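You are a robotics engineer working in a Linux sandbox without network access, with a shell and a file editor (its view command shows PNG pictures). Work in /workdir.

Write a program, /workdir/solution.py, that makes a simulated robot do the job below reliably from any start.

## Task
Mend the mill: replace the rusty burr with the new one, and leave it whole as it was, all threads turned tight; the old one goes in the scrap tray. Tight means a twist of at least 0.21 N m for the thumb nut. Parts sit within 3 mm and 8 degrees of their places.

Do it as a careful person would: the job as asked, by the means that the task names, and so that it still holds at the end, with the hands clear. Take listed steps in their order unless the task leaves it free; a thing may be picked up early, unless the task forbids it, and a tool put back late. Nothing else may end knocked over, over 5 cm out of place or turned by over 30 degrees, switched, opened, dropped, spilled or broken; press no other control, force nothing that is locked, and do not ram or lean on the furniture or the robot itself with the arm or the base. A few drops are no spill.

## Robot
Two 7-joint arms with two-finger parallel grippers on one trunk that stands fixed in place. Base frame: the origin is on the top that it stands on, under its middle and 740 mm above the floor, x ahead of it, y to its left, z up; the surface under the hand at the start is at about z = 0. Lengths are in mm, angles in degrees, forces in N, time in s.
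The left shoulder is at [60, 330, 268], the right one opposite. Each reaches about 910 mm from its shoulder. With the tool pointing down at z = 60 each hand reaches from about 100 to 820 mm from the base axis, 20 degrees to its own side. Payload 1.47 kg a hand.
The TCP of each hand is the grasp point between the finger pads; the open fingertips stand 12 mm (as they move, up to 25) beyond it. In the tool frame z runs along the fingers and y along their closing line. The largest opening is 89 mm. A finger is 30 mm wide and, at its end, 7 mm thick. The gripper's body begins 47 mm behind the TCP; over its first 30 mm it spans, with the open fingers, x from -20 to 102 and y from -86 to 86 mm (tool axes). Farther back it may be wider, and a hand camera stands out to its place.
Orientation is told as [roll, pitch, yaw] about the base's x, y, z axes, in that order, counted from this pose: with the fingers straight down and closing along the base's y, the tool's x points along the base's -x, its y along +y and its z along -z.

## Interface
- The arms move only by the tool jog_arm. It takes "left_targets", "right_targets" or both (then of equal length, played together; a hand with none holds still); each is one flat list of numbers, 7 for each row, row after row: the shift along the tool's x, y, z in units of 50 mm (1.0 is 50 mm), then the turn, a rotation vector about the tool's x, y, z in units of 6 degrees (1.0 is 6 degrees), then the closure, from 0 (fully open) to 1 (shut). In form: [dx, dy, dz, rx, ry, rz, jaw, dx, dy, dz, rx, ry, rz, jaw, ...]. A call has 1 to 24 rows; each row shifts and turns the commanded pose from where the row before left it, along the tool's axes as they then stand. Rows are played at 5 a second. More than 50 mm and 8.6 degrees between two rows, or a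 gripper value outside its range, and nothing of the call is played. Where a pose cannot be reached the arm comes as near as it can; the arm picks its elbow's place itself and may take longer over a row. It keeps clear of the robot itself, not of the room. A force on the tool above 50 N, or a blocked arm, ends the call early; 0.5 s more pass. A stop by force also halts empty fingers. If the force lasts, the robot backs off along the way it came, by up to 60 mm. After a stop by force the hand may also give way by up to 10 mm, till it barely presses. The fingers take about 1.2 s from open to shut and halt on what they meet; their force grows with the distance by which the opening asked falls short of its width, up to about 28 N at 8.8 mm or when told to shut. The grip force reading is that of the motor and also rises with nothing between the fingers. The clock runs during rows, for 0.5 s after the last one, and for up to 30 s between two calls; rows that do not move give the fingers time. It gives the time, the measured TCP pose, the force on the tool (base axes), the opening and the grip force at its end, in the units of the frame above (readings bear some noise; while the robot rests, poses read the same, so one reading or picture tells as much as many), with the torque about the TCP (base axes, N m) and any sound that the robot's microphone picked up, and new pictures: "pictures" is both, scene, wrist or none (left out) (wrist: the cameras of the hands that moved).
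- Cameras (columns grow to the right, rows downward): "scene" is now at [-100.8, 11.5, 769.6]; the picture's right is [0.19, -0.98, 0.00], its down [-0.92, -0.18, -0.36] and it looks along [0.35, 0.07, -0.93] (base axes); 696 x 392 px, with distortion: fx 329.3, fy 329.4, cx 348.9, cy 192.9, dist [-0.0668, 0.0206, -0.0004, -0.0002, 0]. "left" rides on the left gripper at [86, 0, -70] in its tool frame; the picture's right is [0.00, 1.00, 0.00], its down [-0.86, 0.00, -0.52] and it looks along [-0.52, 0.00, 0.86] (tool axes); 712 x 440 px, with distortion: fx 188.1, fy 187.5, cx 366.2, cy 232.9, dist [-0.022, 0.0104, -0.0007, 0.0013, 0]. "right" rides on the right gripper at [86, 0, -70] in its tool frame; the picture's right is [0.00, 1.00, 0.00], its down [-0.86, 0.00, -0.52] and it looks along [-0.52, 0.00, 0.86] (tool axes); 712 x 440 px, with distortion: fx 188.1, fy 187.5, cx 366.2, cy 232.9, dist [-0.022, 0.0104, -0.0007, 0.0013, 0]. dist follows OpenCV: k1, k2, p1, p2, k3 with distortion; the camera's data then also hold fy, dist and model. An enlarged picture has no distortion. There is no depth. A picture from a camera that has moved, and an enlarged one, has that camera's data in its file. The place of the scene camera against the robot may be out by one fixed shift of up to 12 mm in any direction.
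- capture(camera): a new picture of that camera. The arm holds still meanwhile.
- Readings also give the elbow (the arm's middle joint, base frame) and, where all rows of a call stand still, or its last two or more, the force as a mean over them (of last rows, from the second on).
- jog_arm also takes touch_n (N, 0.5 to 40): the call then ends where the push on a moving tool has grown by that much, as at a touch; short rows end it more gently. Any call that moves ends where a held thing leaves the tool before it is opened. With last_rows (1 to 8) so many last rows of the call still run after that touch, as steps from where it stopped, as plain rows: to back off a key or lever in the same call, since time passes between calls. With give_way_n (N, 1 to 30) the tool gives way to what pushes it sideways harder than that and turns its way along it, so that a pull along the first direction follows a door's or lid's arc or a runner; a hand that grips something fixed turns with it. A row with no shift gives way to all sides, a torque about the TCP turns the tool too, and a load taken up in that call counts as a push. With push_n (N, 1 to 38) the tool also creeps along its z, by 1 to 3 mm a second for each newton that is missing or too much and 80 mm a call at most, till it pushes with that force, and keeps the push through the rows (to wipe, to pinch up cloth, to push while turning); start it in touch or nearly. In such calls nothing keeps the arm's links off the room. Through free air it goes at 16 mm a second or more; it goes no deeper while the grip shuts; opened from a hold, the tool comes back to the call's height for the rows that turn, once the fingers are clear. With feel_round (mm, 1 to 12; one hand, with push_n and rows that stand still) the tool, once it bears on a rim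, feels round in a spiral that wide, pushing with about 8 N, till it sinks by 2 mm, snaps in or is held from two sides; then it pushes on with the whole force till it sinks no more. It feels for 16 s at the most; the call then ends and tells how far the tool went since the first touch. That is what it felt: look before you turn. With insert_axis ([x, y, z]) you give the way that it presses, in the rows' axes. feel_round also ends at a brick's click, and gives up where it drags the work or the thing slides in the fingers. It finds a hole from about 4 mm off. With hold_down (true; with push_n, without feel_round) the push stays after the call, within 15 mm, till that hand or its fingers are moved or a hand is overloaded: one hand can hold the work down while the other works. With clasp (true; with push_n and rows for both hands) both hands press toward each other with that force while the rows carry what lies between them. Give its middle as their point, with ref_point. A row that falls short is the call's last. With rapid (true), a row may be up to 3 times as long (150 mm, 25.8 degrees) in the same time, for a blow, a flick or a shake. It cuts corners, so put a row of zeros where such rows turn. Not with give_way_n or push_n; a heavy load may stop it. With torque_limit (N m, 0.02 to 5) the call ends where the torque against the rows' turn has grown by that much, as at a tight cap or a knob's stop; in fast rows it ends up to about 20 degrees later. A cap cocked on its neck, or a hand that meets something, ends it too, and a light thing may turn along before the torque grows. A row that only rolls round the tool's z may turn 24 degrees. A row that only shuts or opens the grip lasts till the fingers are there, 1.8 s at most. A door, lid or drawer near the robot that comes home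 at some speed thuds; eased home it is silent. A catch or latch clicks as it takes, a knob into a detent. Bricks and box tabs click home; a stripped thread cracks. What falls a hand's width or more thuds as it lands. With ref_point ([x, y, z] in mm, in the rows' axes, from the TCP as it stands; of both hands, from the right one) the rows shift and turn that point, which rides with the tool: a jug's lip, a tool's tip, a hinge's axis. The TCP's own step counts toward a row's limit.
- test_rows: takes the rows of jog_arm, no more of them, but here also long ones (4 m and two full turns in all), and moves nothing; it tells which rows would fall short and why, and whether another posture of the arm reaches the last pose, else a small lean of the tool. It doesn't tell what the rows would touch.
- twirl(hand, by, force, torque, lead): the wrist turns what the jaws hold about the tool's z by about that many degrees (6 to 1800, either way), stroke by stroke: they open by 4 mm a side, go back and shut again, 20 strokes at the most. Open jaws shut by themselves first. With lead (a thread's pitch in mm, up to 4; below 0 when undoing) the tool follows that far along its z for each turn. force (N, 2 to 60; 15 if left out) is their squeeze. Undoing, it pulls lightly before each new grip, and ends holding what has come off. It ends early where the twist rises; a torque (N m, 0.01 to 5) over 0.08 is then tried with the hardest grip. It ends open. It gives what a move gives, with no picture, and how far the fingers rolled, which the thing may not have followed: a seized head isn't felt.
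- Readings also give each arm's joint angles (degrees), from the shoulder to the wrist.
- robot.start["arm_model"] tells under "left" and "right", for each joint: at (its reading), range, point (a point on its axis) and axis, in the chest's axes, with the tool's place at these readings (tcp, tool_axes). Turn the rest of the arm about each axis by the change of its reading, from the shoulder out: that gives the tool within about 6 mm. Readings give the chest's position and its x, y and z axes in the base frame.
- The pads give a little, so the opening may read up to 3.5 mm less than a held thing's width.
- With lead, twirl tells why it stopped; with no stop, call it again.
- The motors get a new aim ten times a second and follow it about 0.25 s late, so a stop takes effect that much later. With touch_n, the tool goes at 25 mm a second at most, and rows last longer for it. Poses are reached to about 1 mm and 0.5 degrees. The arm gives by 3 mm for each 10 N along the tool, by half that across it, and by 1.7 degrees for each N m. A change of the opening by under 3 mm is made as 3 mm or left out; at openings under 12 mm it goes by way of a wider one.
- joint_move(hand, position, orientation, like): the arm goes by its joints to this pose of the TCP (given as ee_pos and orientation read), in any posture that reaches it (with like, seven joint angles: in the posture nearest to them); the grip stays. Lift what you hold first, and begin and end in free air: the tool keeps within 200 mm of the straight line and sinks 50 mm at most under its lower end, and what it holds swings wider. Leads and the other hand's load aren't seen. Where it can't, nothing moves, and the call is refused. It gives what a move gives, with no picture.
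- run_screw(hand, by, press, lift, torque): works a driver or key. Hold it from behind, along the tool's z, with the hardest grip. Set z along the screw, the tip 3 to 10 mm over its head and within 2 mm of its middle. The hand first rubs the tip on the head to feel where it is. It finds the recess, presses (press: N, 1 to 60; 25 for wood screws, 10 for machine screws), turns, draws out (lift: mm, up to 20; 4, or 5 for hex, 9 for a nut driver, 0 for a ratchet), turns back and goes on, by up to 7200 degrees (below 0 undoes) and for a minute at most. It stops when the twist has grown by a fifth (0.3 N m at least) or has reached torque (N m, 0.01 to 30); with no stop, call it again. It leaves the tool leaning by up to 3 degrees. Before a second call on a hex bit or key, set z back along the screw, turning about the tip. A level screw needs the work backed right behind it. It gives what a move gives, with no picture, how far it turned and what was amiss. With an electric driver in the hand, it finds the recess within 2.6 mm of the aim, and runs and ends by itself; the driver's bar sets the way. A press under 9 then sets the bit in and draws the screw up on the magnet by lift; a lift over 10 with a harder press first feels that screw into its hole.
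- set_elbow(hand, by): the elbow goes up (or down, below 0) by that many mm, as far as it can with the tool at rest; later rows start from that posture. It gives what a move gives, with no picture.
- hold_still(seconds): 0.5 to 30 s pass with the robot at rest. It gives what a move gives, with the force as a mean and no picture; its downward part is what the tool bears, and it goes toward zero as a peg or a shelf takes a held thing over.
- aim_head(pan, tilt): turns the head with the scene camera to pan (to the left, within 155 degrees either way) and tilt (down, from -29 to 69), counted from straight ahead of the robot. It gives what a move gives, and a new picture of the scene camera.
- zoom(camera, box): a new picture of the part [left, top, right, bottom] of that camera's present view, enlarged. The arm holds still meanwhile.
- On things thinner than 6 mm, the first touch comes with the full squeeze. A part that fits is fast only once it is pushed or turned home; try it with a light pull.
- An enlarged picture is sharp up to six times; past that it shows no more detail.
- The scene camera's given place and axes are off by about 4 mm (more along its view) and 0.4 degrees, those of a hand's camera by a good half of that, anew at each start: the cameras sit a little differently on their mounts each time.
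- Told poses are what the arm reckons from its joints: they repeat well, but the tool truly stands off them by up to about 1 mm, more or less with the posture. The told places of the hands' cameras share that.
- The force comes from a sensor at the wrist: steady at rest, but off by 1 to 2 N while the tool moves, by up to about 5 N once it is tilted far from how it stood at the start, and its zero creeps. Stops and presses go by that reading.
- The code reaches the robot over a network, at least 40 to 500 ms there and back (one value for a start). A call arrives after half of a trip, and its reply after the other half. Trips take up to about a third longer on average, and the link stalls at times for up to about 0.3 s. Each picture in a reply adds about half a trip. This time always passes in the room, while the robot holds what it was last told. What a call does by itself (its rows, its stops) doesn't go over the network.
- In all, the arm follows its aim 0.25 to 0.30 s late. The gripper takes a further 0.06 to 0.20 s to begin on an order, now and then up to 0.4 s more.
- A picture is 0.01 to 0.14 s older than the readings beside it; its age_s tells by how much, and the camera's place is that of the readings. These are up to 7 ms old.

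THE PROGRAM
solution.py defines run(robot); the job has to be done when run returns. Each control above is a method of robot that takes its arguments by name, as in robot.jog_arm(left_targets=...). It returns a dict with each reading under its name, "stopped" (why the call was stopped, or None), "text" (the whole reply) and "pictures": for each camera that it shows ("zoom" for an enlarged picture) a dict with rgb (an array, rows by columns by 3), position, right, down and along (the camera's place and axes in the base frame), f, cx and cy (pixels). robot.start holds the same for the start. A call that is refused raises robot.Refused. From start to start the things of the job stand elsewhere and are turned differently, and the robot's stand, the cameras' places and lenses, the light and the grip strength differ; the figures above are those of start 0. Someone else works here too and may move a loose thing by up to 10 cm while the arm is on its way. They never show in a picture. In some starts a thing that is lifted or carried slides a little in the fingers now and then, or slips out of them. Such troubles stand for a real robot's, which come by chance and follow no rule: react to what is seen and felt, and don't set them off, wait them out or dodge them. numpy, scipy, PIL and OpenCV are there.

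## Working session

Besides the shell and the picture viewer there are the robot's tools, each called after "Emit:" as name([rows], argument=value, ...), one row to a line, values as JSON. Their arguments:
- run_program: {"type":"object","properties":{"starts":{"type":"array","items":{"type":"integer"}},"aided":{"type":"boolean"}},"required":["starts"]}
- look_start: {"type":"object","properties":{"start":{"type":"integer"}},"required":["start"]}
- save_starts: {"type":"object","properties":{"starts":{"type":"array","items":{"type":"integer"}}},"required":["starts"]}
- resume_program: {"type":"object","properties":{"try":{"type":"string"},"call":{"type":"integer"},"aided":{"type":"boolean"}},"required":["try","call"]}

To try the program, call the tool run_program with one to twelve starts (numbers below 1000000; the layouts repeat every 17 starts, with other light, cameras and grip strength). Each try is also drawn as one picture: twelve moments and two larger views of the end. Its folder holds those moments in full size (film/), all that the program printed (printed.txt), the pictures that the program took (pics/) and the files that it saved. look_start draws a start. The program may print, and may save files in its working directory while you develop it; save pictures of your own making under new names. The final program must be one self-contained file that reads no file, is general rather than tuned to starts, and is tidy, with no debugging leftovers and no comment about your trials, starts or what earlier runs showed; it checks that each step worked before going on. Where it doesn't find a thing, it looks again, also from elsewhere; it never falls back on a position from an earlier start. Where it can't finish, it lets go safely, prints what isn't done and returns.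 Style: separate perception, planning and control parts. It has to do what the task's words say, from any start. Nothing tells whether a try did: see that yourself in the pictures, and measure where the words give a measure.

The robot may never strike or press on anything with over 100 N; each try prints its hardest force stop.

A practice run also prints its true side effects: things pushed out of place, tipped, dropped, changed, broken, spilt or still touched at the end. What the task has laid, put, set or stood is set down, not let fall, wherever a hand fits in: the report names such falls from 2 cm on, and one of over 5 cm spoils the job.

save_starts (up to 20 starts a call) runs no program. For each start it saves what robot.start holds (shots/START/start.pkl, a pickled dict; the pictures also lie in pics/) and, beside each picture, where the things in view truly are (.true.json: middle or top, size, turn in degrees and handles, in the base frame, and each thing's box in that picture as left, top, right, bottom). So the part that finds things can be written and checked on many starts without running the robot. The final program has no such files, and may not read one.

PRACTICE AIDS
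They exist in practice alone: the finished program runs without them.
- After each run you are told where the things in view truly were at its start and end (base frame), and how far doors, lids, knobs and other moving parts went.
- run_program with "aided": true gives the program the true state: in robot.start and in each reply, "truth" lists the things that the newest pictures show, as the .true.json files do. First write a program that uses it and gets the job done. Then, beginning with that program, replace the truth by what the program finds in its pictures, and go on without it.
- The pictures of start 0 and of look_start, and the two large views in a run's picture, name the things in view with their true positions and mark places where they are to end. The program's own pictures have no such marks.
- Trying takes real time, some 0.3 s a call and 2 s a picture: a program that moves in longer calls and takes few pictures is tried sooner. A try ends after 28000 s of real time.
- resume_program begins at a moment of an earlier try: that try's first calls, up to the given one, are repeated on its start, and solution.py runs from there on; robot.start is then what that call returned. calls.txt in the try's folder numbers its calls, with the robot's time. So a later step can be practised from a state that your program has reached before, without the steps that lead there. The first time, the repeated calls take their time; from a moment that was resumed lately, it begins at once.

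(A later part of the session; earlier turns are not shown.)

View /tmp/a.png

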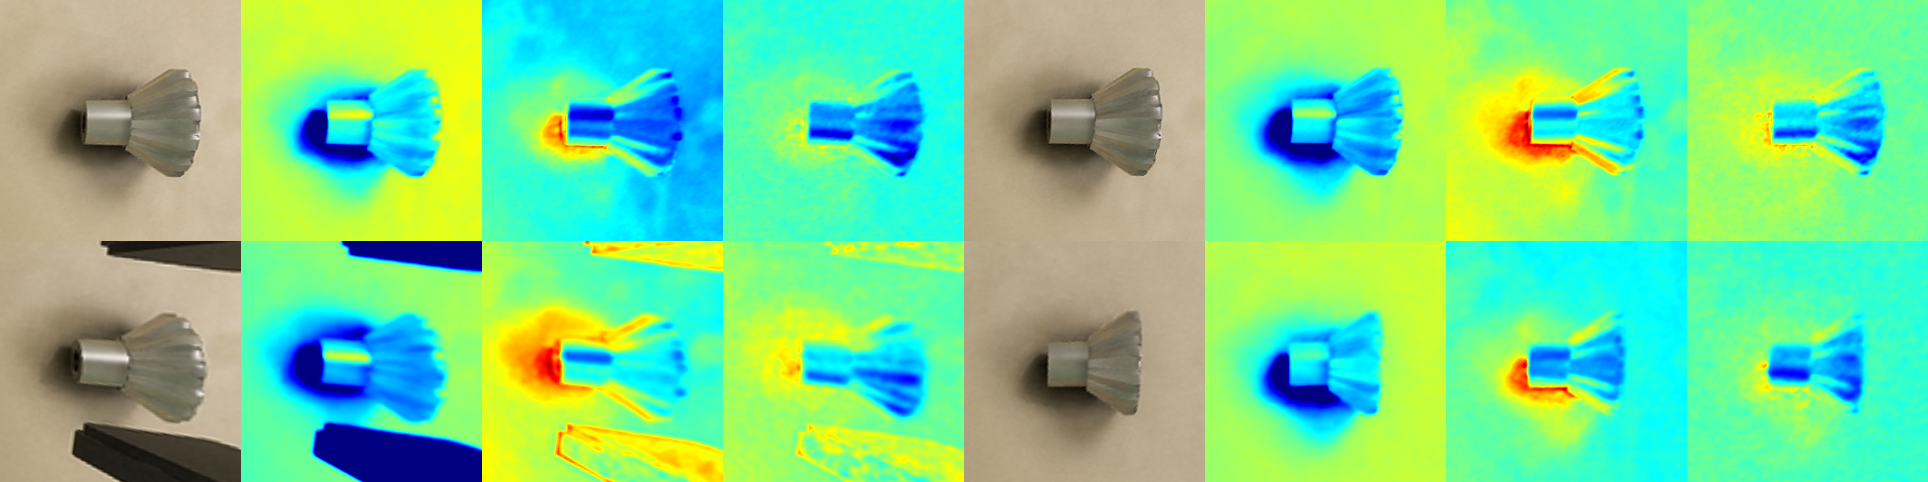

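```bash
cd /workdir; ls; wc -l src/*; cat src/a_head.py src/b_drawing.py
```

```text
dev
pics
runs
shots
solution.py
src
src_v1
src_v2
src_v3
start0
   53 src/a_head.py
  142 src/b_drawing.py
  405 src/c_perception.py
  367 src/d_planning.py
  173 src/e_control.py
  607 src/f_job.py
 1747 total
"""Mends the hand mill: takes it apart, scraps the rusty burr, fits the new one and rebuilds the mill.

Lengths are in mm, angles in degrees, forces in N and torques in N m. The file has five parts: the
drawing of the mill, perception, planning, control, and the job that uses them.
"""
from collections import Counter
from dataclasses import dataclass, field
from functools import cache, cached_property, partial

import cv2
import numpy as np
from scipy import ndimage
from scipy.optimize import least_squares
from scipy.spatial.transform import Rotation

HANDS = ("left", "right")
FINGERS_DOWN = np.diag([-1.0, 1.0, -1.0])


class Setback(Exception):
    """A step did not work out; it may be tried again after a fresh look."""


def wrap(angle, period=360.0):
    return (angle + period / 2) % period - period / 2


def unit(angle):
    return np.array([np.cos(np.radians(angle)), np.sin(np.radians(angle))])


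def bearing(vector):
    return float(np.degrees(np.arctan2(vector[1], vector[0])))


def distance(a, b):
    return float(np.linalg.norm(np.asarray(a)[:2] - np.asarray(b)[:2]))


def at_height(places, z):
    places = np.asarray(places, float)[..., :2]
    return np.concatenate([places, np.full((*places.shape[:-1], 1), z, float)], axis=-1)


def turned(yaw, pitch=0.0, roll=0.0):
    return Rotation.from_euler("xyz", [roll, pitch, yaw], degrees=True).as_matrix()


def tool_axes(yaw, pitch=0.0):
    """The tool's axes at a yaw; a pitch raises the side of the hand that carries the camera."""
    return turned(yaw, pitch) @ FINGERS_DOWN


# ----------------------------------------------------------------------------------------------------
# The drawing of the mill. Each part has its origin at its foot, on the spindle's axis, with x along
# the crank. An outline has one row per edge point: place, tangent, and the outward normal of the wall
# that has to face the camera for the point to show (zeros where it shows from all round).
# ----------------------------------------------------------------------------------------------------

def arc(radius, z, start=0.0, end=360.0, foot=False):
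    count = int(np.clip(np.radians(end - start) * radius / 0.8, 2, 100))
    out = unit(start + (np.arange(count) + 0.5) * (end - start) / count).T
    flat = np.zeros((count, 1))
    return np.hstack([radius * out, flat + z, -out[:, 1:], out[:, :1], flat, out * foot, flat])


def edge(a, b, z, out=(0.0, 0.0)):
    a, b = np.array(a, float), np.array(b, float)
    length = np.linalg.norm(b - a)
    count = int(np.clip(length / 0.9, 2, 36))
    shares = (np.arange(count) + 0.5) / count
    return np.array([[*(a + s * (b - a)), z, *((b - a) / length), 0, *out, 0] for s in shares])


def wall(a, b, low, high):
    """The silhouette of a wall that faces right on the way from a to b: its foot from the front, else its top."""
    out = unit(bearing(np.subtract(b, a)) - 90)
    return np.vstack([edge(a, b, low, out), edge(a, b, high, -out)])


def block(half, low, high):
    corners = [half * np.sqrt(2) * unit(45 + 90 * k) for k in range(5)]
    return np.vstack([wall(a, b, low, high) for a, b in zip(corners, corners[1:])])


def bar(start, end, half, low, high):
    return np.vstack([wall((start, -half), (end, -half), low, high), wall((end, half), (start, half), low, high)])


def rectangle(x, y, z, corner=10):
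    return np.vstack([edge((corner - x, side * y), (x - corner, side * y), z) for side in (-1, 1)]
                     + [edge((side * x, corner - y), (side * x, y - corner), z) for side in (-1, 1)])


def teeth(z, foot=False):
    rows = []
    for a in range(0, 360, 30):
        rows += [arc(19.0, z, a - 14, a - 1, foot), arc(17.2, z, a + 3.5, a + 11.5, foot)]
        if not foot:
            rows += [edge(19.0 * unit(a), 17.2 * unit(a + 3), z), edge(17.2 * unit(a + 12), 19.0 * unit(a + 15), z)]
    return np.vstack(rows)


def raised(outline, z):
    return outline + np.array([0, 0, z, 0, 0, 0, 0, 0, 0])


@dataclass(frozen=True, eq=False)
class Kind:
    name: str
    colour: str         # of the top face
    seat: float         # height of the foot in the whole mill
    top: float          # height of the top face at the bore
    width: float        # between the fingers
    tips: float         # height of the fingertips in the grip
    period: float       # turn after which the part looks the same; 0 for a round one
    discs: tuple        # (x, radius, height) of upright discs that cover it
    face: tuple         # radius and height of a ring on its top face, whose colour tells it from others
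    outline: np.ndarray


BORE, MOUTH = 5.5, 6.45     # radii of the bore, and of its chamfer under the collar and the bush
BURR_OUTLINE = np.vstack([arc(11.0, 40), arc(BORE, 40)])
HOPPER_RIM = np.vstack([arc(49.95, 44), arc(46.85, 44)])
CRANK_ARM = bar(16, 74, 6.8, 1, 4.9)

NUT = Kind("thumb nut", "brass", 110, 16, 28.4, 5, 0, ((0, 14.5, 16),), (9, 16),
           np.vstack([arc(14.4, 16), arc(3.2, 16), arc(14.4, 5, foot=True)]))
CRANK = Kind("crank", "black", 101, 9, 22, 2, 360, ((0, 16, 9), (26, 10, 9), (44, 10, 9), (62, 10, 9), (88, 14, 41)),
             (8, 9), np.vstack([block(11, 0, 9), CRANK_ARM]))
COLLAR = Kind("notched collar", "black", 91, 10, 38, 2, 30, ((0, 19, 10),), (11, 10),
              np.vstack([arc(BORE, 10), teeth(10), teeth(0, foot=True)]))
HOPPER = Kind("hopper", "brass", 44, 47, 22, 38, 180, ((0, 50, 47),), (48.4, 44),
              np.vstack([HOPPER_RIM, arc(BORE, 47), bar(14, 44, 7.3, 39.6, 42.5), bar(-44, -14, 7.3, 39.6, 42.5)]))
BUSH = Kind("bush", "brass", 66, 15, 18.8, 2, 0, ((0, 9.4, 15),), (7.5, 15),
            np.vstack([arc(9.4, 15), arc(BORE, 15), arc(9.4, 0, foot=True)]))
OLD_BURR = Kind("rusty burr", "rust", 26, 40, 22, 29, 0, ((0, 25.5, 40),), (8.2, 40), BURR_OUTLINE)
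NEW_BURR = Kind("new burr", "steel", 26, 40, 22, 29, 0, ((0, 25.5, 40),), (8.2, 40), BURR_OUTLINE)


def drum(*rings, x=0.0):
    """The corners of a convex solid of revolution, from its rings' radii and heights."""
    return np.vstack([at_height(radius * unit(np.arange(0, 360, 20)).T + (x, 0), z) for radius, z in rings])


def box(xs, ys, zs):
    return np.array([(x, y, z) for x in xs for y in ys for z in zs], float)


class Lie:
    """A way in which a part may lie after a fall.

    The origin is on the table under the part's middle (the crank's: under its knob). On its side, its top points along -x.
    The holds are where the fingers grip it, closing along y and, if they can, along x: x, y and the width between them.
    """

    def __init__(self, solids, axes, period, holds):
        solids = [solid @ axes.T for solid in solids]
        corners = np.vstack(solids)
        origin = (corners[:, 0].min() + corners[:, 0].max()) / 2, solids[0][:, 1].mean(), corners[:, 2].min()
        self.solids, self.period, self.holds = [solid - origin for solid in solids], period, holds
        self.tipped = axes[2, 2] < 0.5
        self.radius = np.linalg.norm((corners - origin)[:, :2], axis=1).max()
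        self.discs = ((0, self.radius, np.ptp(corners[:, 2])),)


ON_ITS_SIDE, UPSIDE_DOWN, PROPPED_UP = turned(0, -90), turned(0, 180), turned(0)
NUT_SOLIDS = [drum((14.4, 5), (14.4, 16)), drum((7.5, 0), (7.5, 5))]
COLLAR_SOLIDS = [drum((18.5, 0), (18.5, 10))]
BUSH_SOLIDS = [drum((9.4, 0), (9.4, 15))]
BURR_SOLIDS = [drum((25, 0), (25, 1.5), (13.5, 26)), drum((11, 26), (11, 40))]
CRANK_SOLIDS = [drum((7.5, 15), (12, 24), (12, 35), (6, 41), x=88), drum((6, 5), (7.5, 15), x=88),
                box((11, 97), (-6.8, 6.8), (0.5, 5)), box((-11, 11), (-11, 11), (0, 9))]
OVERTURNED = {NUT: Lie(NUT_SOLIDS, UPSIDE_DOWN, 0, [(-1, 0, 28.4), (0, 0, 28.4)]),
              COLLAR: Lie(COLLAR_SOLIDS, UPSIDE_DOWN, 0, [(1, 0, 38), (0, 0, 38)]),
              BUSH: Lie(BUSH_SOLIDS, UPSIDE_DOWN, 0, [(-6, 0, 18.8), (0, 0, 18.8)])}
LIES = {NUT: [Lie(NUT_SOLIDS, ON_ITS_SIDE, 360, [(-9, 0, 28.4), (0, 0, 16)]), OVERTURNED[NUT]],
        CRANK: [Lie(CRANK_SOLIDS, turned(0, -82) @ turned(90 * side), 360, [(-9, 0, 24), (17, -40 * side, 5.5)])
                for side in (-1, 1)],
        COLLAR: [Lie(COLLAR_SOLIDS, ON_ITS_SIDE, 180, [(-11, 0, 38), (0, 0, 10)]),
                 Lie(COLLAR_SOLIDS, PROPPED_UP, 0, [(0, 0, 38), (0, 0, 38)])],
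        BUSH: [Lie(BUSH_SOLIDS, ON_ITS_SIDE, 180, [(-9, 0, 18.8), (0, 0, 15)])],
        **dict.fromkeys((OLD_BURR, NEW_BURR), [Lie(BURR_SOLIDS, turned(0, -110), 360, [(-28, 0, 22)])])}
OVERTURNED_NUT_OUTLINE = np.vstack([arc(14.4, 11), arc(7.5, 16), arc(4, 16), arc(14.4, 0, foot=True)])

MILL_OUTLINE = np.vstack([raised(HOPPER_RIM, HOPPER.seat), raised(arc(14.4, 16), NUT.seat)])
MILL_RADIUS = 62        # foot and spout
STUD_TOP = 123
THREAD_PITCH = 1.0
THREAD_TURNS = 6
TRAY_SIZE, TRAY_FLOOR, TRAY_HEIGHT = (130, 100), 4, 26
TRAY_OUTLINE = rectangle(65, 50, TRAY_HEIGHT)
TRAY_RIM = rectangle(63, 48, TRAY_HEIGHT)
```

```bash
cd /workdir; cat src/c_perception.py
```

```text
# ----------------------------------------------------------------------------------------------------
# Perception
# ----------------------------------------------------------------------------------------------------

class Grid:
    """Square cells in a level plane; the first index runs along x."""

    def __init__(self, low, high, step):
        self.low, self.step = np.asarray(low, float), step
        self.shape = tuple(int(n) + 1 for n in (np.asarray(high) - self.low) / step)

    def place(self, cell):
        return self.low + self.step * np.asarray(cell, float)

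    def points(self, z):
        return at_height(self.place(np.moveaxis(np.indices(self.shape), 0, -1)), z)

    def lookup(self, values, places):
        cells = np.rint((np.asarray(places)[..., :2] - self.low) / self.step).astype(int)
        cells = np.clip(cells, 0, np.array(self.shape) - 1)
        return values[cells[..., 0], cells[..., 1]]


TABLE = Grid((-150, -750), (850, 750), 5)
WORK_AREA = Grid((20, -560), (600, 560), 20)


class Camera:
    def __init__(self, picture):
        self.eye = np.array(picture["position"], float)
        self.axes = np.array([picture[key] for key in ("right", "down", "along")], float)
        self.focal = np.array([picture["f"], picture.get("fy") or picture["f"]], float)
        self.centre = np.array([picture["cx"], picture["cy"]], float)
        self.dist = picture.get("dist")
        self.size = np.array(np.shape(picture["rgb"])[1::-1])

    def project(self, points):
        local = (np.asarray(points, float) - self.eye) @ self.axes.T
        flat = np.clip(local[..., :2] / np.maximum(local[..., 2:], 1e-3), -4, 4)
        if self.dist is not None:
            k1, k2, p1, p2, k3 = self.dist
            x, y = flat[..., 0], flat[..., 1]
            r2 = x * x + y * y
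            gain = 1 + r2 * (k1 + r2 * (k2 + r2 * k3))
            flat = np.stack([x * gain + 2 * p1 * x * y + p2 * (r2 + 2 * x * x),
                             y * gain + 2 * p2 * x * y + p1 * (r2 + 2 * y * y)], -1)
        return flat * self.focal + self.centre

    def shows(self, pixels, border=4):
        return np.all((pixels > border) & (pixels < self.size - 1 - border), axis=-1)

    def pixels_per_mm(self, point):
        return float(self.focal[0] / max((np.asarray(point) - self.eye) @ self.axes[2], 1.0))

    def extent(self):
        """The middle and half-sides of the part of the work area that is in view."""
        points = WORK_AREA.points(0).reshape(-1, 3)
        points = points[self.shows(self.project(points))]
        low, high = (points.min(0), points.max(0)) if len(points) else (np.zeros(3), np.zeros(3))
        return (low + high) / 2, (high - low)[:2] / 2 + WORK_AREA.step

    def box_round(self, point, radius):
        """The part of the picture, in its own proportions, that shows a ball round a point."""
        half = self.size * np.clip(radius * self.pixels_per_mm(point) / self.size[1], 1 / 12, 0.5)
        middle = np.clip(self.project(point), half, self.size - half)
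        return [int(round(v)) for v in (*(middle - half), *(middle + half))]


class View(Camera):
    """A picture with the camera that took it."""

    def __init__(self, picture):
        super().__init__(picture)
        self.rgb = np.asarray(picture["rgb"], np.float32)[..., :3]

    def sample(self, image, pixels):
        pixels = np.asarray(pixels, np.float32)
        return cv2.remap(image, pixels, None, cv2.INTER_LINEAR, borderMode=cv2.BORDER_REPLICATE)

    def colours(self, points):
        """Brightness, warmth (red over blue) and redness (red over green) at these points, as logarithms."""
        pixels = self.project(points)
        rgb = self.sample(cv2.GaussianBlur(self.rgb, (0, 0), 1.0), pixels if pixels.ndim == 3 else pixels[None])
        r, g, b = np.moveaxis(np.log(rgb + 4), -1, 0)
        return np.stack([g, r - b, r - g], -1).reshape(np.shape(points)), self.shows(pixels)

    @cached_property
    def table_colour(self):
        """The commonest colour of the work area, which is that of the bare table under this light."""
        colours, shown = self.colours(Grid((90, -450), (420, 450), 6).points(0))
        if shown.sum() < 50:
            colours, shown = self.colours(Grid(self.eye[:2] - 300, self.eye[:2] + 300, 6).points(0))
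        colours = colours[shown]
        beige = (colours[:, 0] > np.log(60)) & (colours[:, 1] > 0.12) & (colours[:, 1] < 0.8) & (colours[:, 2] > -0.08)
        return np.median(colours[beige] if beige.any() else colours, axis=0)

    def has(self, name, points):
        """Tells which of these points show in a colour."""
        colours, shown = self.colours(points)
        return colour_matches(name, colours - self.table_colour) & shown

    def share_in(self, name, points):
        return float(self.has(name, points).mean())

    def likeness(self, kind, points):
        """Grades from 0 to 1 how much these points look like a part, rather than like the table or a shadow on it."""
        colours, shown = self.colours(points)
        light, warmth, redness = np.moveaxis(colours - self.table_colour, -1, 0)
        grade = (warmth - redness - 0.15) / 0.2 if kind.colour == "brass" else (-light - 0.9) / 0.7
        if kind is CRANK:
            grade = np.maximum(grade, (redness - 0.08) / 0.12)
        return (np.clip(grade, 0, 1) * shown).astype(np.float32)


def colour_matches(name, colour):
    """Tells whether a colour, counted from that of the table, is the one named."""
    light, warmth, redness = np.moveaxis(colour, -1, 0)
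    return {"table": (light > -0.75) & (np.abs(warmth - 0.03) < 0.15) & (np.abs(redness - 0.25 * warmth) < 0.045),
            "brass": (light > -1.3) & (warmth > 0.1) & (redness < 0.45),
            "black": (light < -0.6) & (warmth < 0.25) & (redness < 0.2),
            "steel": (light > -0.9) & (warmth < -0.08) & (redness < 0.06),
            "rust": (light < -0.2) & (redness > 0.1),
            "red": (redness > 0.28) & (warmth - redness < 0.12)}[name]


@dataclass
class Sighting:
    foot: np.ndarray
    yaw: float
    pitch: float = 0.0
    support: float = 0.0    # how much of the outline or silhouette the picture bears out
    lie: Lie = None         # how it lies, if it has fallen over

    def place(self, outline):
        """The outline's points, tangents and wall normals in the base frame."""
        axes = turned(self.yaw, self.pitch)
        return outline[:, :3] @ axes.T + self.foot, outline[:, 3:6] @ axes.T, outline[:, 6:] @ axes.T


def better(*sightings):
    return max(filter(None, sightings), key=lambda sighting: sighting.support, default=None)


def facing(view, points, walls):
    return np.sum((view.eye - points) * walls, axis=1) >= 0


def edge_directions(view, image, grid, z):
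    """The edges in a level plane, as the cosine and sine of twice their normal's angle, faded where weak."""
    pixels = view.project(grid.points(z))
    plane = view.sample(image, pixels)
    dx, dy = (cv2.Sobel(plane, cv2.CV_32F, *order, scale=1 / 8) for order in ((0, 1), (1, 0)))
    weight = view.shows(pixels) / ((dx * dx + dy * dy).sum(-1) + 0.002)
    return [(part.sum(-1) * weight).astype(np.float32) for part in (dx * dx - dy * dy, 2 * dx * dy)]


class Scan:
    """Slides a template over a level plane within a span of a point, and keeps the best score and yaw for each place."""

    def __init__(self, centre, span, radius, step):
        self.z, self.border = centre[2], int(radius / step) + 2
        margin = self.border * step
        self.grid = Grid(centre[:2] - span - margin, centre[:2] + span + margin, step)
        self.template = Grid(centre[:2] - margin, centre[:2] + margin + step / 2, step)
        self.scores, self.yaws = np.full(self.grid.shape, -1.0), np.zeros(self.grid.shape)

    def add(self, yaw, layers):
        scores = sum(cv2.filter2D(plane, -1, template, borderType=cv2.BORDER_CONSTANT) for plane, template in layers)
        self.yaws[scores > self.scores] = yaw
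        self.scores = np.maximum(self.scores, scores)

    def peaks(self, count):
        inner = self.scores[self.border:-self.border, self.border:-self.border]
        cells = np.argwhere((inner == ndimage.maximum_filter(inner, 7)) & (inner > 0.2)) + self.border
        cells = sorted(map(tuple, cells), key=lambda cell: -self.scores[cell])[:count]
        return [Sighting(at_height(self.grid.place(cell), self.z), self.yaws[cell], support=self.scores[cell]) for cell in cells]


def likely_places(view, outline, centre, span, yaws, step, count):
    """The places within a span of a point, at its height, where an outline matches the picture best."""
    scan = Scan(centre, span, np.linalg.norm(outline[:, :2], axis=1).max(), step)
    image = cv2.GaussianBlur(np.log(view.rgb + 15), (0, 0), max(0.6, 0.6 * step * view.pixels_per_mm(centre)))
    planes = {z: edge_directions(view, image, scan.grid, centre[2] + z) for z in np.unique(outline[:, 2])}
    for yaw in yaws:
        points, tangents, walls = Sighting(np.zeros(3), yaw).place(outline)
        shown = facing(view, points + centre, walls)
        cells = np.rint(points[:, :2] / step).astype(int) + scan.border
        twice_normal = (tangents[:, 1] ** 2 - tangents[:, 0] ** 2, -2 * tangents[:, 0] * tangents[:, 1])
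        layers = []
        for z, plane in planes.items():
            used = shown & (outline[:, 2] == z)
            for directions, wanted in zip(plane, twice_normal):
                template = np.zeros(scan.template.shape, np.float32)
                np.add.at(template, tuple(cells[used].T), wanted[used] / shown.sum())
                layers.append((directions, template))
        scan.add(yaw, layers)
    return scan.peaks(count)


def nearest_edges(view, points, tangents, reach):
    """Looks across an outline for the strongest edge within reach (in pixels) of each of its points."""
    pixels = view.project(points)
    along = view.project(points + 0.1 * tangents) - pixels
    along /= np.linalg.norm(along, axis=1, keepdims=True) + 1e-9
    across = along[:, ::-1] * [-1, 1]
    steps = np.arange(-reach - 2, reach + 2.1, 0.5)
    line = pixels[:, None] + steps[:, None] * across[:, None]
    profile = np.mean([view.sample(view.rgb, line + k * along[:, None]) for k in (-1.5, -0.5, 0.5, 1.5)], axis=0)
    slope = 2 * np.linalg.norm(ndimage.gaussian_filter1d(profile, 1.8, axis=1, order=1), axis=2)
    contrast = slope / (profile.mean(2) + 25)
    pick = 4 + np.argmax((contrast * np.exp(-0.5 * (steps / reach) ** 2))[:, 4:-4], axis=1)
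    rows = np.arange(len(points))
    pick += np.argmax([slope[rows, pick + k] for k in range(-3, 4)], axis=0) - 3
    before, peak, after = (slope[rows, pick + k] for k in (-1, 0, 1))
    offset = steps[pick] + 0.25 * (before - after) / np.minimum(before - 2 * peak + after, -1e-6)
    found = (peak >= before) & (peak >= after) & (contrast[rows, pick] > 0.035) & view.shows(pixels)
    return pixels + np.where(found, offset, 0)[:, None] * across, across, found


def fit_outline(view, outline, guess, free="xy", reach=2.0):
    """Moves an outline onto the edges in a picture. Free are those named of x, y, z, turn (t) and pitch (p)."""
    scale = view.pixels_per_mm(guess.foot + outline[:, :3].mean(0))
    state = np.array([*guess.foot, guess.yaw, guess.pitch], float)
    chosen = [i for i, name in enumerate("xyztp") if name in free]

    def sighting(values):
        full = state.copy()
        full[chosen] = values
        return Sighting(full[:3], *full[3:])

    result = guess
    for window in (reach, reach, reach / 2, 0.6, 0.6):
        points, tangents, walls = result.place(outline)
        shown = facing(view, points, walls)
        edges, across, found = nearest_edges(view, points, tangents, max(window * scale, 2.0))
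        found &= shown
        if found.sum() < 12:
            return Sighting(guess.foot, guess.yaw, guess.pitch)

        def misses(values):
            return np.sum((view.project(sighting(values).place(outline)[0]) - edges) * across, axis=1)[found]

        fit = least_squares(misses, state[chosen], loss="cauchy", f_scale=max(window * scale / 4, 0.4))
        state[chosen] = fit.x
        result = sighting(fit.x)
    result.support = float(np.sum(np.abs(fit.fun) < max(0.35 * scale, 0.6)) / shown.sum())
    return result


def has_colour(view, kind, sighting):
    """Checks the top face all round the bore."""
    return view.share_in(kind.colour, sighting.place(arc(*kind.face))[0]) > 0.45


def is_overturned(view, kind, sighting):
    """The nut has nearly the same outline either way up."""
    return kind is NUT and fit_outline(view, OVERTURNED_NUT_OUTLINE, sighting, reach=3.0).support > sighting.support


def shows_mouth(view, kind, sighting):
    """Tells, from near by, that the wide end of the bore is on top."""
    narrow, wide = (better(Sighting(None, 0), *likely_places(view, arc(radius, kind.top), sighting.foot, 2, [0], 0.2, count=1))
                    for radius in (BORE, MOUTH))
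    return wide.support > narrow.support


def find_part(view, kind, centre, span, yaw=None):
    """Finds a part that stands upright within a span of a point, at that point's height."""
    step = 1.2 if kind in (CRANK, HOPPER) else 0.7
    if not kind.period:
        yaws = [0.0]
    elif yaw is None or kind is COLLAR:
        yaws = np.arange(0, kind.period, 8 if kind is HOPPER else 5)
    else:
        yaws = yaw + np.arange(-6, 7, 3)
    guesses = likely_places(view, kind.outline, centre, span, yaws, step, count=6)
    fits = [fit_outline(view, kind.outline, guess, "xyt" if kind.period else "xy") for guess in guesses]
    return better(*(fit for fit in fits if fit.support > 0.55 and has_colour(view, kind, fit)
                    and not is_overturned(view, kind, fit)))


def silhouette(view, lie, foot, yaw, grid, z):
    """The cells of a grid at a height that lie in line with a fallen part."""
    mask = np.zeros(grid.shape, np.uint8)
    for solid in lie.solids:
        rays = solid @ turned(yaw).T + foot - view.eye
        places = view.eye[:2] + rays[:, :2] * (z - view.eye[2]) / rays[:, 2:]
        sixteenths = np.rint(16 * (places - grid.low) / grid.step)[:, ::-1].astype(np.int32)
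        cv2.fillConvexPoly(mask, cv2.convexHull(sixteenths), 1, shift=4)
    return mask.astype(np.float32)


def covered_places(view, kind, lie, centre, span, yaws, step, count):
    """The places within a span of a point where a fallen part's silhouette is filled with its colours, and not its fringe."""
    scan, z = Scan(centre, span, lie.radius + 15, step), centre[2] + 12
    likeness = view.likeness(kind, scan.grid.points(z))
    for yaw in yaws:
        inside = silhouette(view, lie, centre, yaw, scan.template, z)
        fringe = cv2.dilate(inside, np.ones((3, 3)), iterations=round(2.5 / step)) - inside
        scan.add(yaw, [(likeness, inside / inside.sum() - fringe / fringe.sum())])
    return scan.peaks(count)


def find_fallen(view, kind, centre, span):
    """Finds all places within a span of a point where a part seems to lie as it fell."""
    found = []
    for lie in LIES.get(kind, ()):
        yaws, turns = (np.arange(0, lie.period, 6), np.arange(-10, 11, 2)) if lie.period else ([0], np.zeros(1))
        for guess in covered_places(view, kind, lie, centre, span, yaws, 1.2 + 0.6 * (kind is CRANK), count=4):
            for fit in covered_places(view, kind, lie, guess.foot, 5, guess.yaw + turns, 0.6, count=1):
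                fit.lie = lie
                found.append(fit)
    return [fit for fit in found if fit.support > 0.55]


def find_on_spindle(view, kind, axis, yaw, heights):
    """Measures how high a part sits on the spindle and how it is turned, from guesses at these heights."""
    free, pitch = {CRANK: ("ztp", 8)}.get(kind, ("zt" if kind.period else "z", 0))
    fits = [fit_outline(view, kind.outline, Sighting(at_height(axis, z), yaw + turn, pitch), free)
            for z in heights for turn in ((-8, 0, 8) if kind.period else (0,))]
    return better(*(fit for fit in fits if fit.support > 0.4 and has_colour(view, kind, fit)))


def find_mill(view, centre, span):
    """Finds the whole mill by the hopper's rim and the nut. Its height is left free, as the camera's may be off."""
    guesses = likely_places(view, MILL_OUTLINE, at_height(centre, 0), span, [0.0], 1.2, count=5)
    fits = [fit_outline(view, MILL_OUTLINE, guess, "xyz") for guess in guesses]
    return better(*(fit for fit in fits if fit.support > 0.45 and abs(fit.foot[2]) < 40
                    and has_colour(view, NUT, Sighting(fit.foot + (0, 0, NUT.seat), 0))))


def find_tray(view, centre, span):
    """Finds the tray by its red rim."""
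    guesses = likely_places(view, TRAY_OUTLINE, at_height(centre, 0), span, np.arange(0, 180, 3), 1.6, count=6)
    return better(*(guess for guess in guesses if guess.support > 0.5 and view.share_in("red", guess.place(TRAY_RIM)[0]) > 0.5))


def bridge_heading(view, foot, guess):
    """Measures which way the hopper's black bridge lies across its brass bowl; None where that is not plain."""
    headings = guess + np.arange(-25, 25.1, 0.5)
    along = np.concatenate([np.arange(-45, -19), np.arange(20, 46)])
    warmth = []
    for half in (5.8, 8.8):
        local = np.array([(x, side * half, 42) for x in along for side in (-1, 1)])
        warmth.append(view.colours(np.array([foot + local @ turned(heading).T for heading in headings]))[0][..., 1])
    contrast = ndimage.gaussian_filter1d(np.clip(warmth[1] - warmth[0], -0.5, 0.5).mean(1), 2)
    note("bridge", contrast.max())
    return float(headings[np.argmax(contrast)]) if contrast.max() > 0.12 else None


def seated_heading(view, kind, foot, guess):
    if kind is HOPPER:
        return bridge_heading(view, foot, guess)
    found = find_on_spindle(view, kind, foot, guess, [foot[2]])
    return found and found.yaw


def crank_heading(views, axis, guess=None):
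    """Measures which way the crank points on the mill. Its black arm and wooden knob give the first guess."""
    hub = at_height(axis, CRANK.seat)
    if guess is None:
        votes = np.zeros(100)
        for view in views:
            for name, radius, z in (("black", 58, 4), ("black", 68, 4), ("rust", 90, 30), ("rust", 90, 36)):
                votes += view.has(name, hub + at_height(radius * unit(3.6 * np.arange(100)).T, z))
        guess = 3.6 * np.argmax(ndimage.uniform_filter1d(votes, 3, mode="wrap"))
    headings = []
    for view in views:
        fits = [fit_outline(view, CRANK_ARM, Sighting(hub, guess + turn), "t") for turn in np.arange(-9, 10, 3)]
        best = max(fits, key=lambda fit: fit.support)
        if best.support > 0.35:
            headings.append(best.yaw)
    return float(np.median(headings)) if headings else None


def calibrate(places, tool_frames):
    """Solves for the spindle's place and the camera's shift on its mount, from where it was seen at several yaws."""
    system = np.vstack([np.hstack([np.eye(3)[:, :2], -axes]) for axes in tool_frames] + [0.02 * np.eye(5)[2:]])
    seen = np.hstack([*places, np.zeros(3)])
    solution = np.linalg.lstsq(system, seen, rcond=None)[0]
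    return at_height(solution, 0), solution[2:], float(np.abs(system @ solution - seen).max())


@cache
def bare_table(view):
    """The cells of the table that a picture shows to be bare."""
    bare = ndimage.binary_opening(view.has("table", TABLE.points(0)), np.ones((3, 3)))
    labels, _ = ndimage.label(bare)
    return bare & (np.bincount(labels.ravel())[labels] > 500)



def signed_distance(inside):
    """How far each cell of the table lies inside a region; below zero outside of it."""
    return TABLE.step * (ndimage.distance_transform_edt(inside) - ndimage.distance_transform_edt(~inside))


def inland(views):
    """How far each cell lies inside the table's edge."""
    bare = np.any([bare_table(view) for view in views], axis=0)
    top = np.zeros(TABLE.shape, np.uint8)
    if bare.any():
        cv2.fillConvexPoly(top, cv2.convexHull(np.argwhere(bare)[:, ::-1].astype(np.int32)), 1)
    return signed_distance(top > 0)
```

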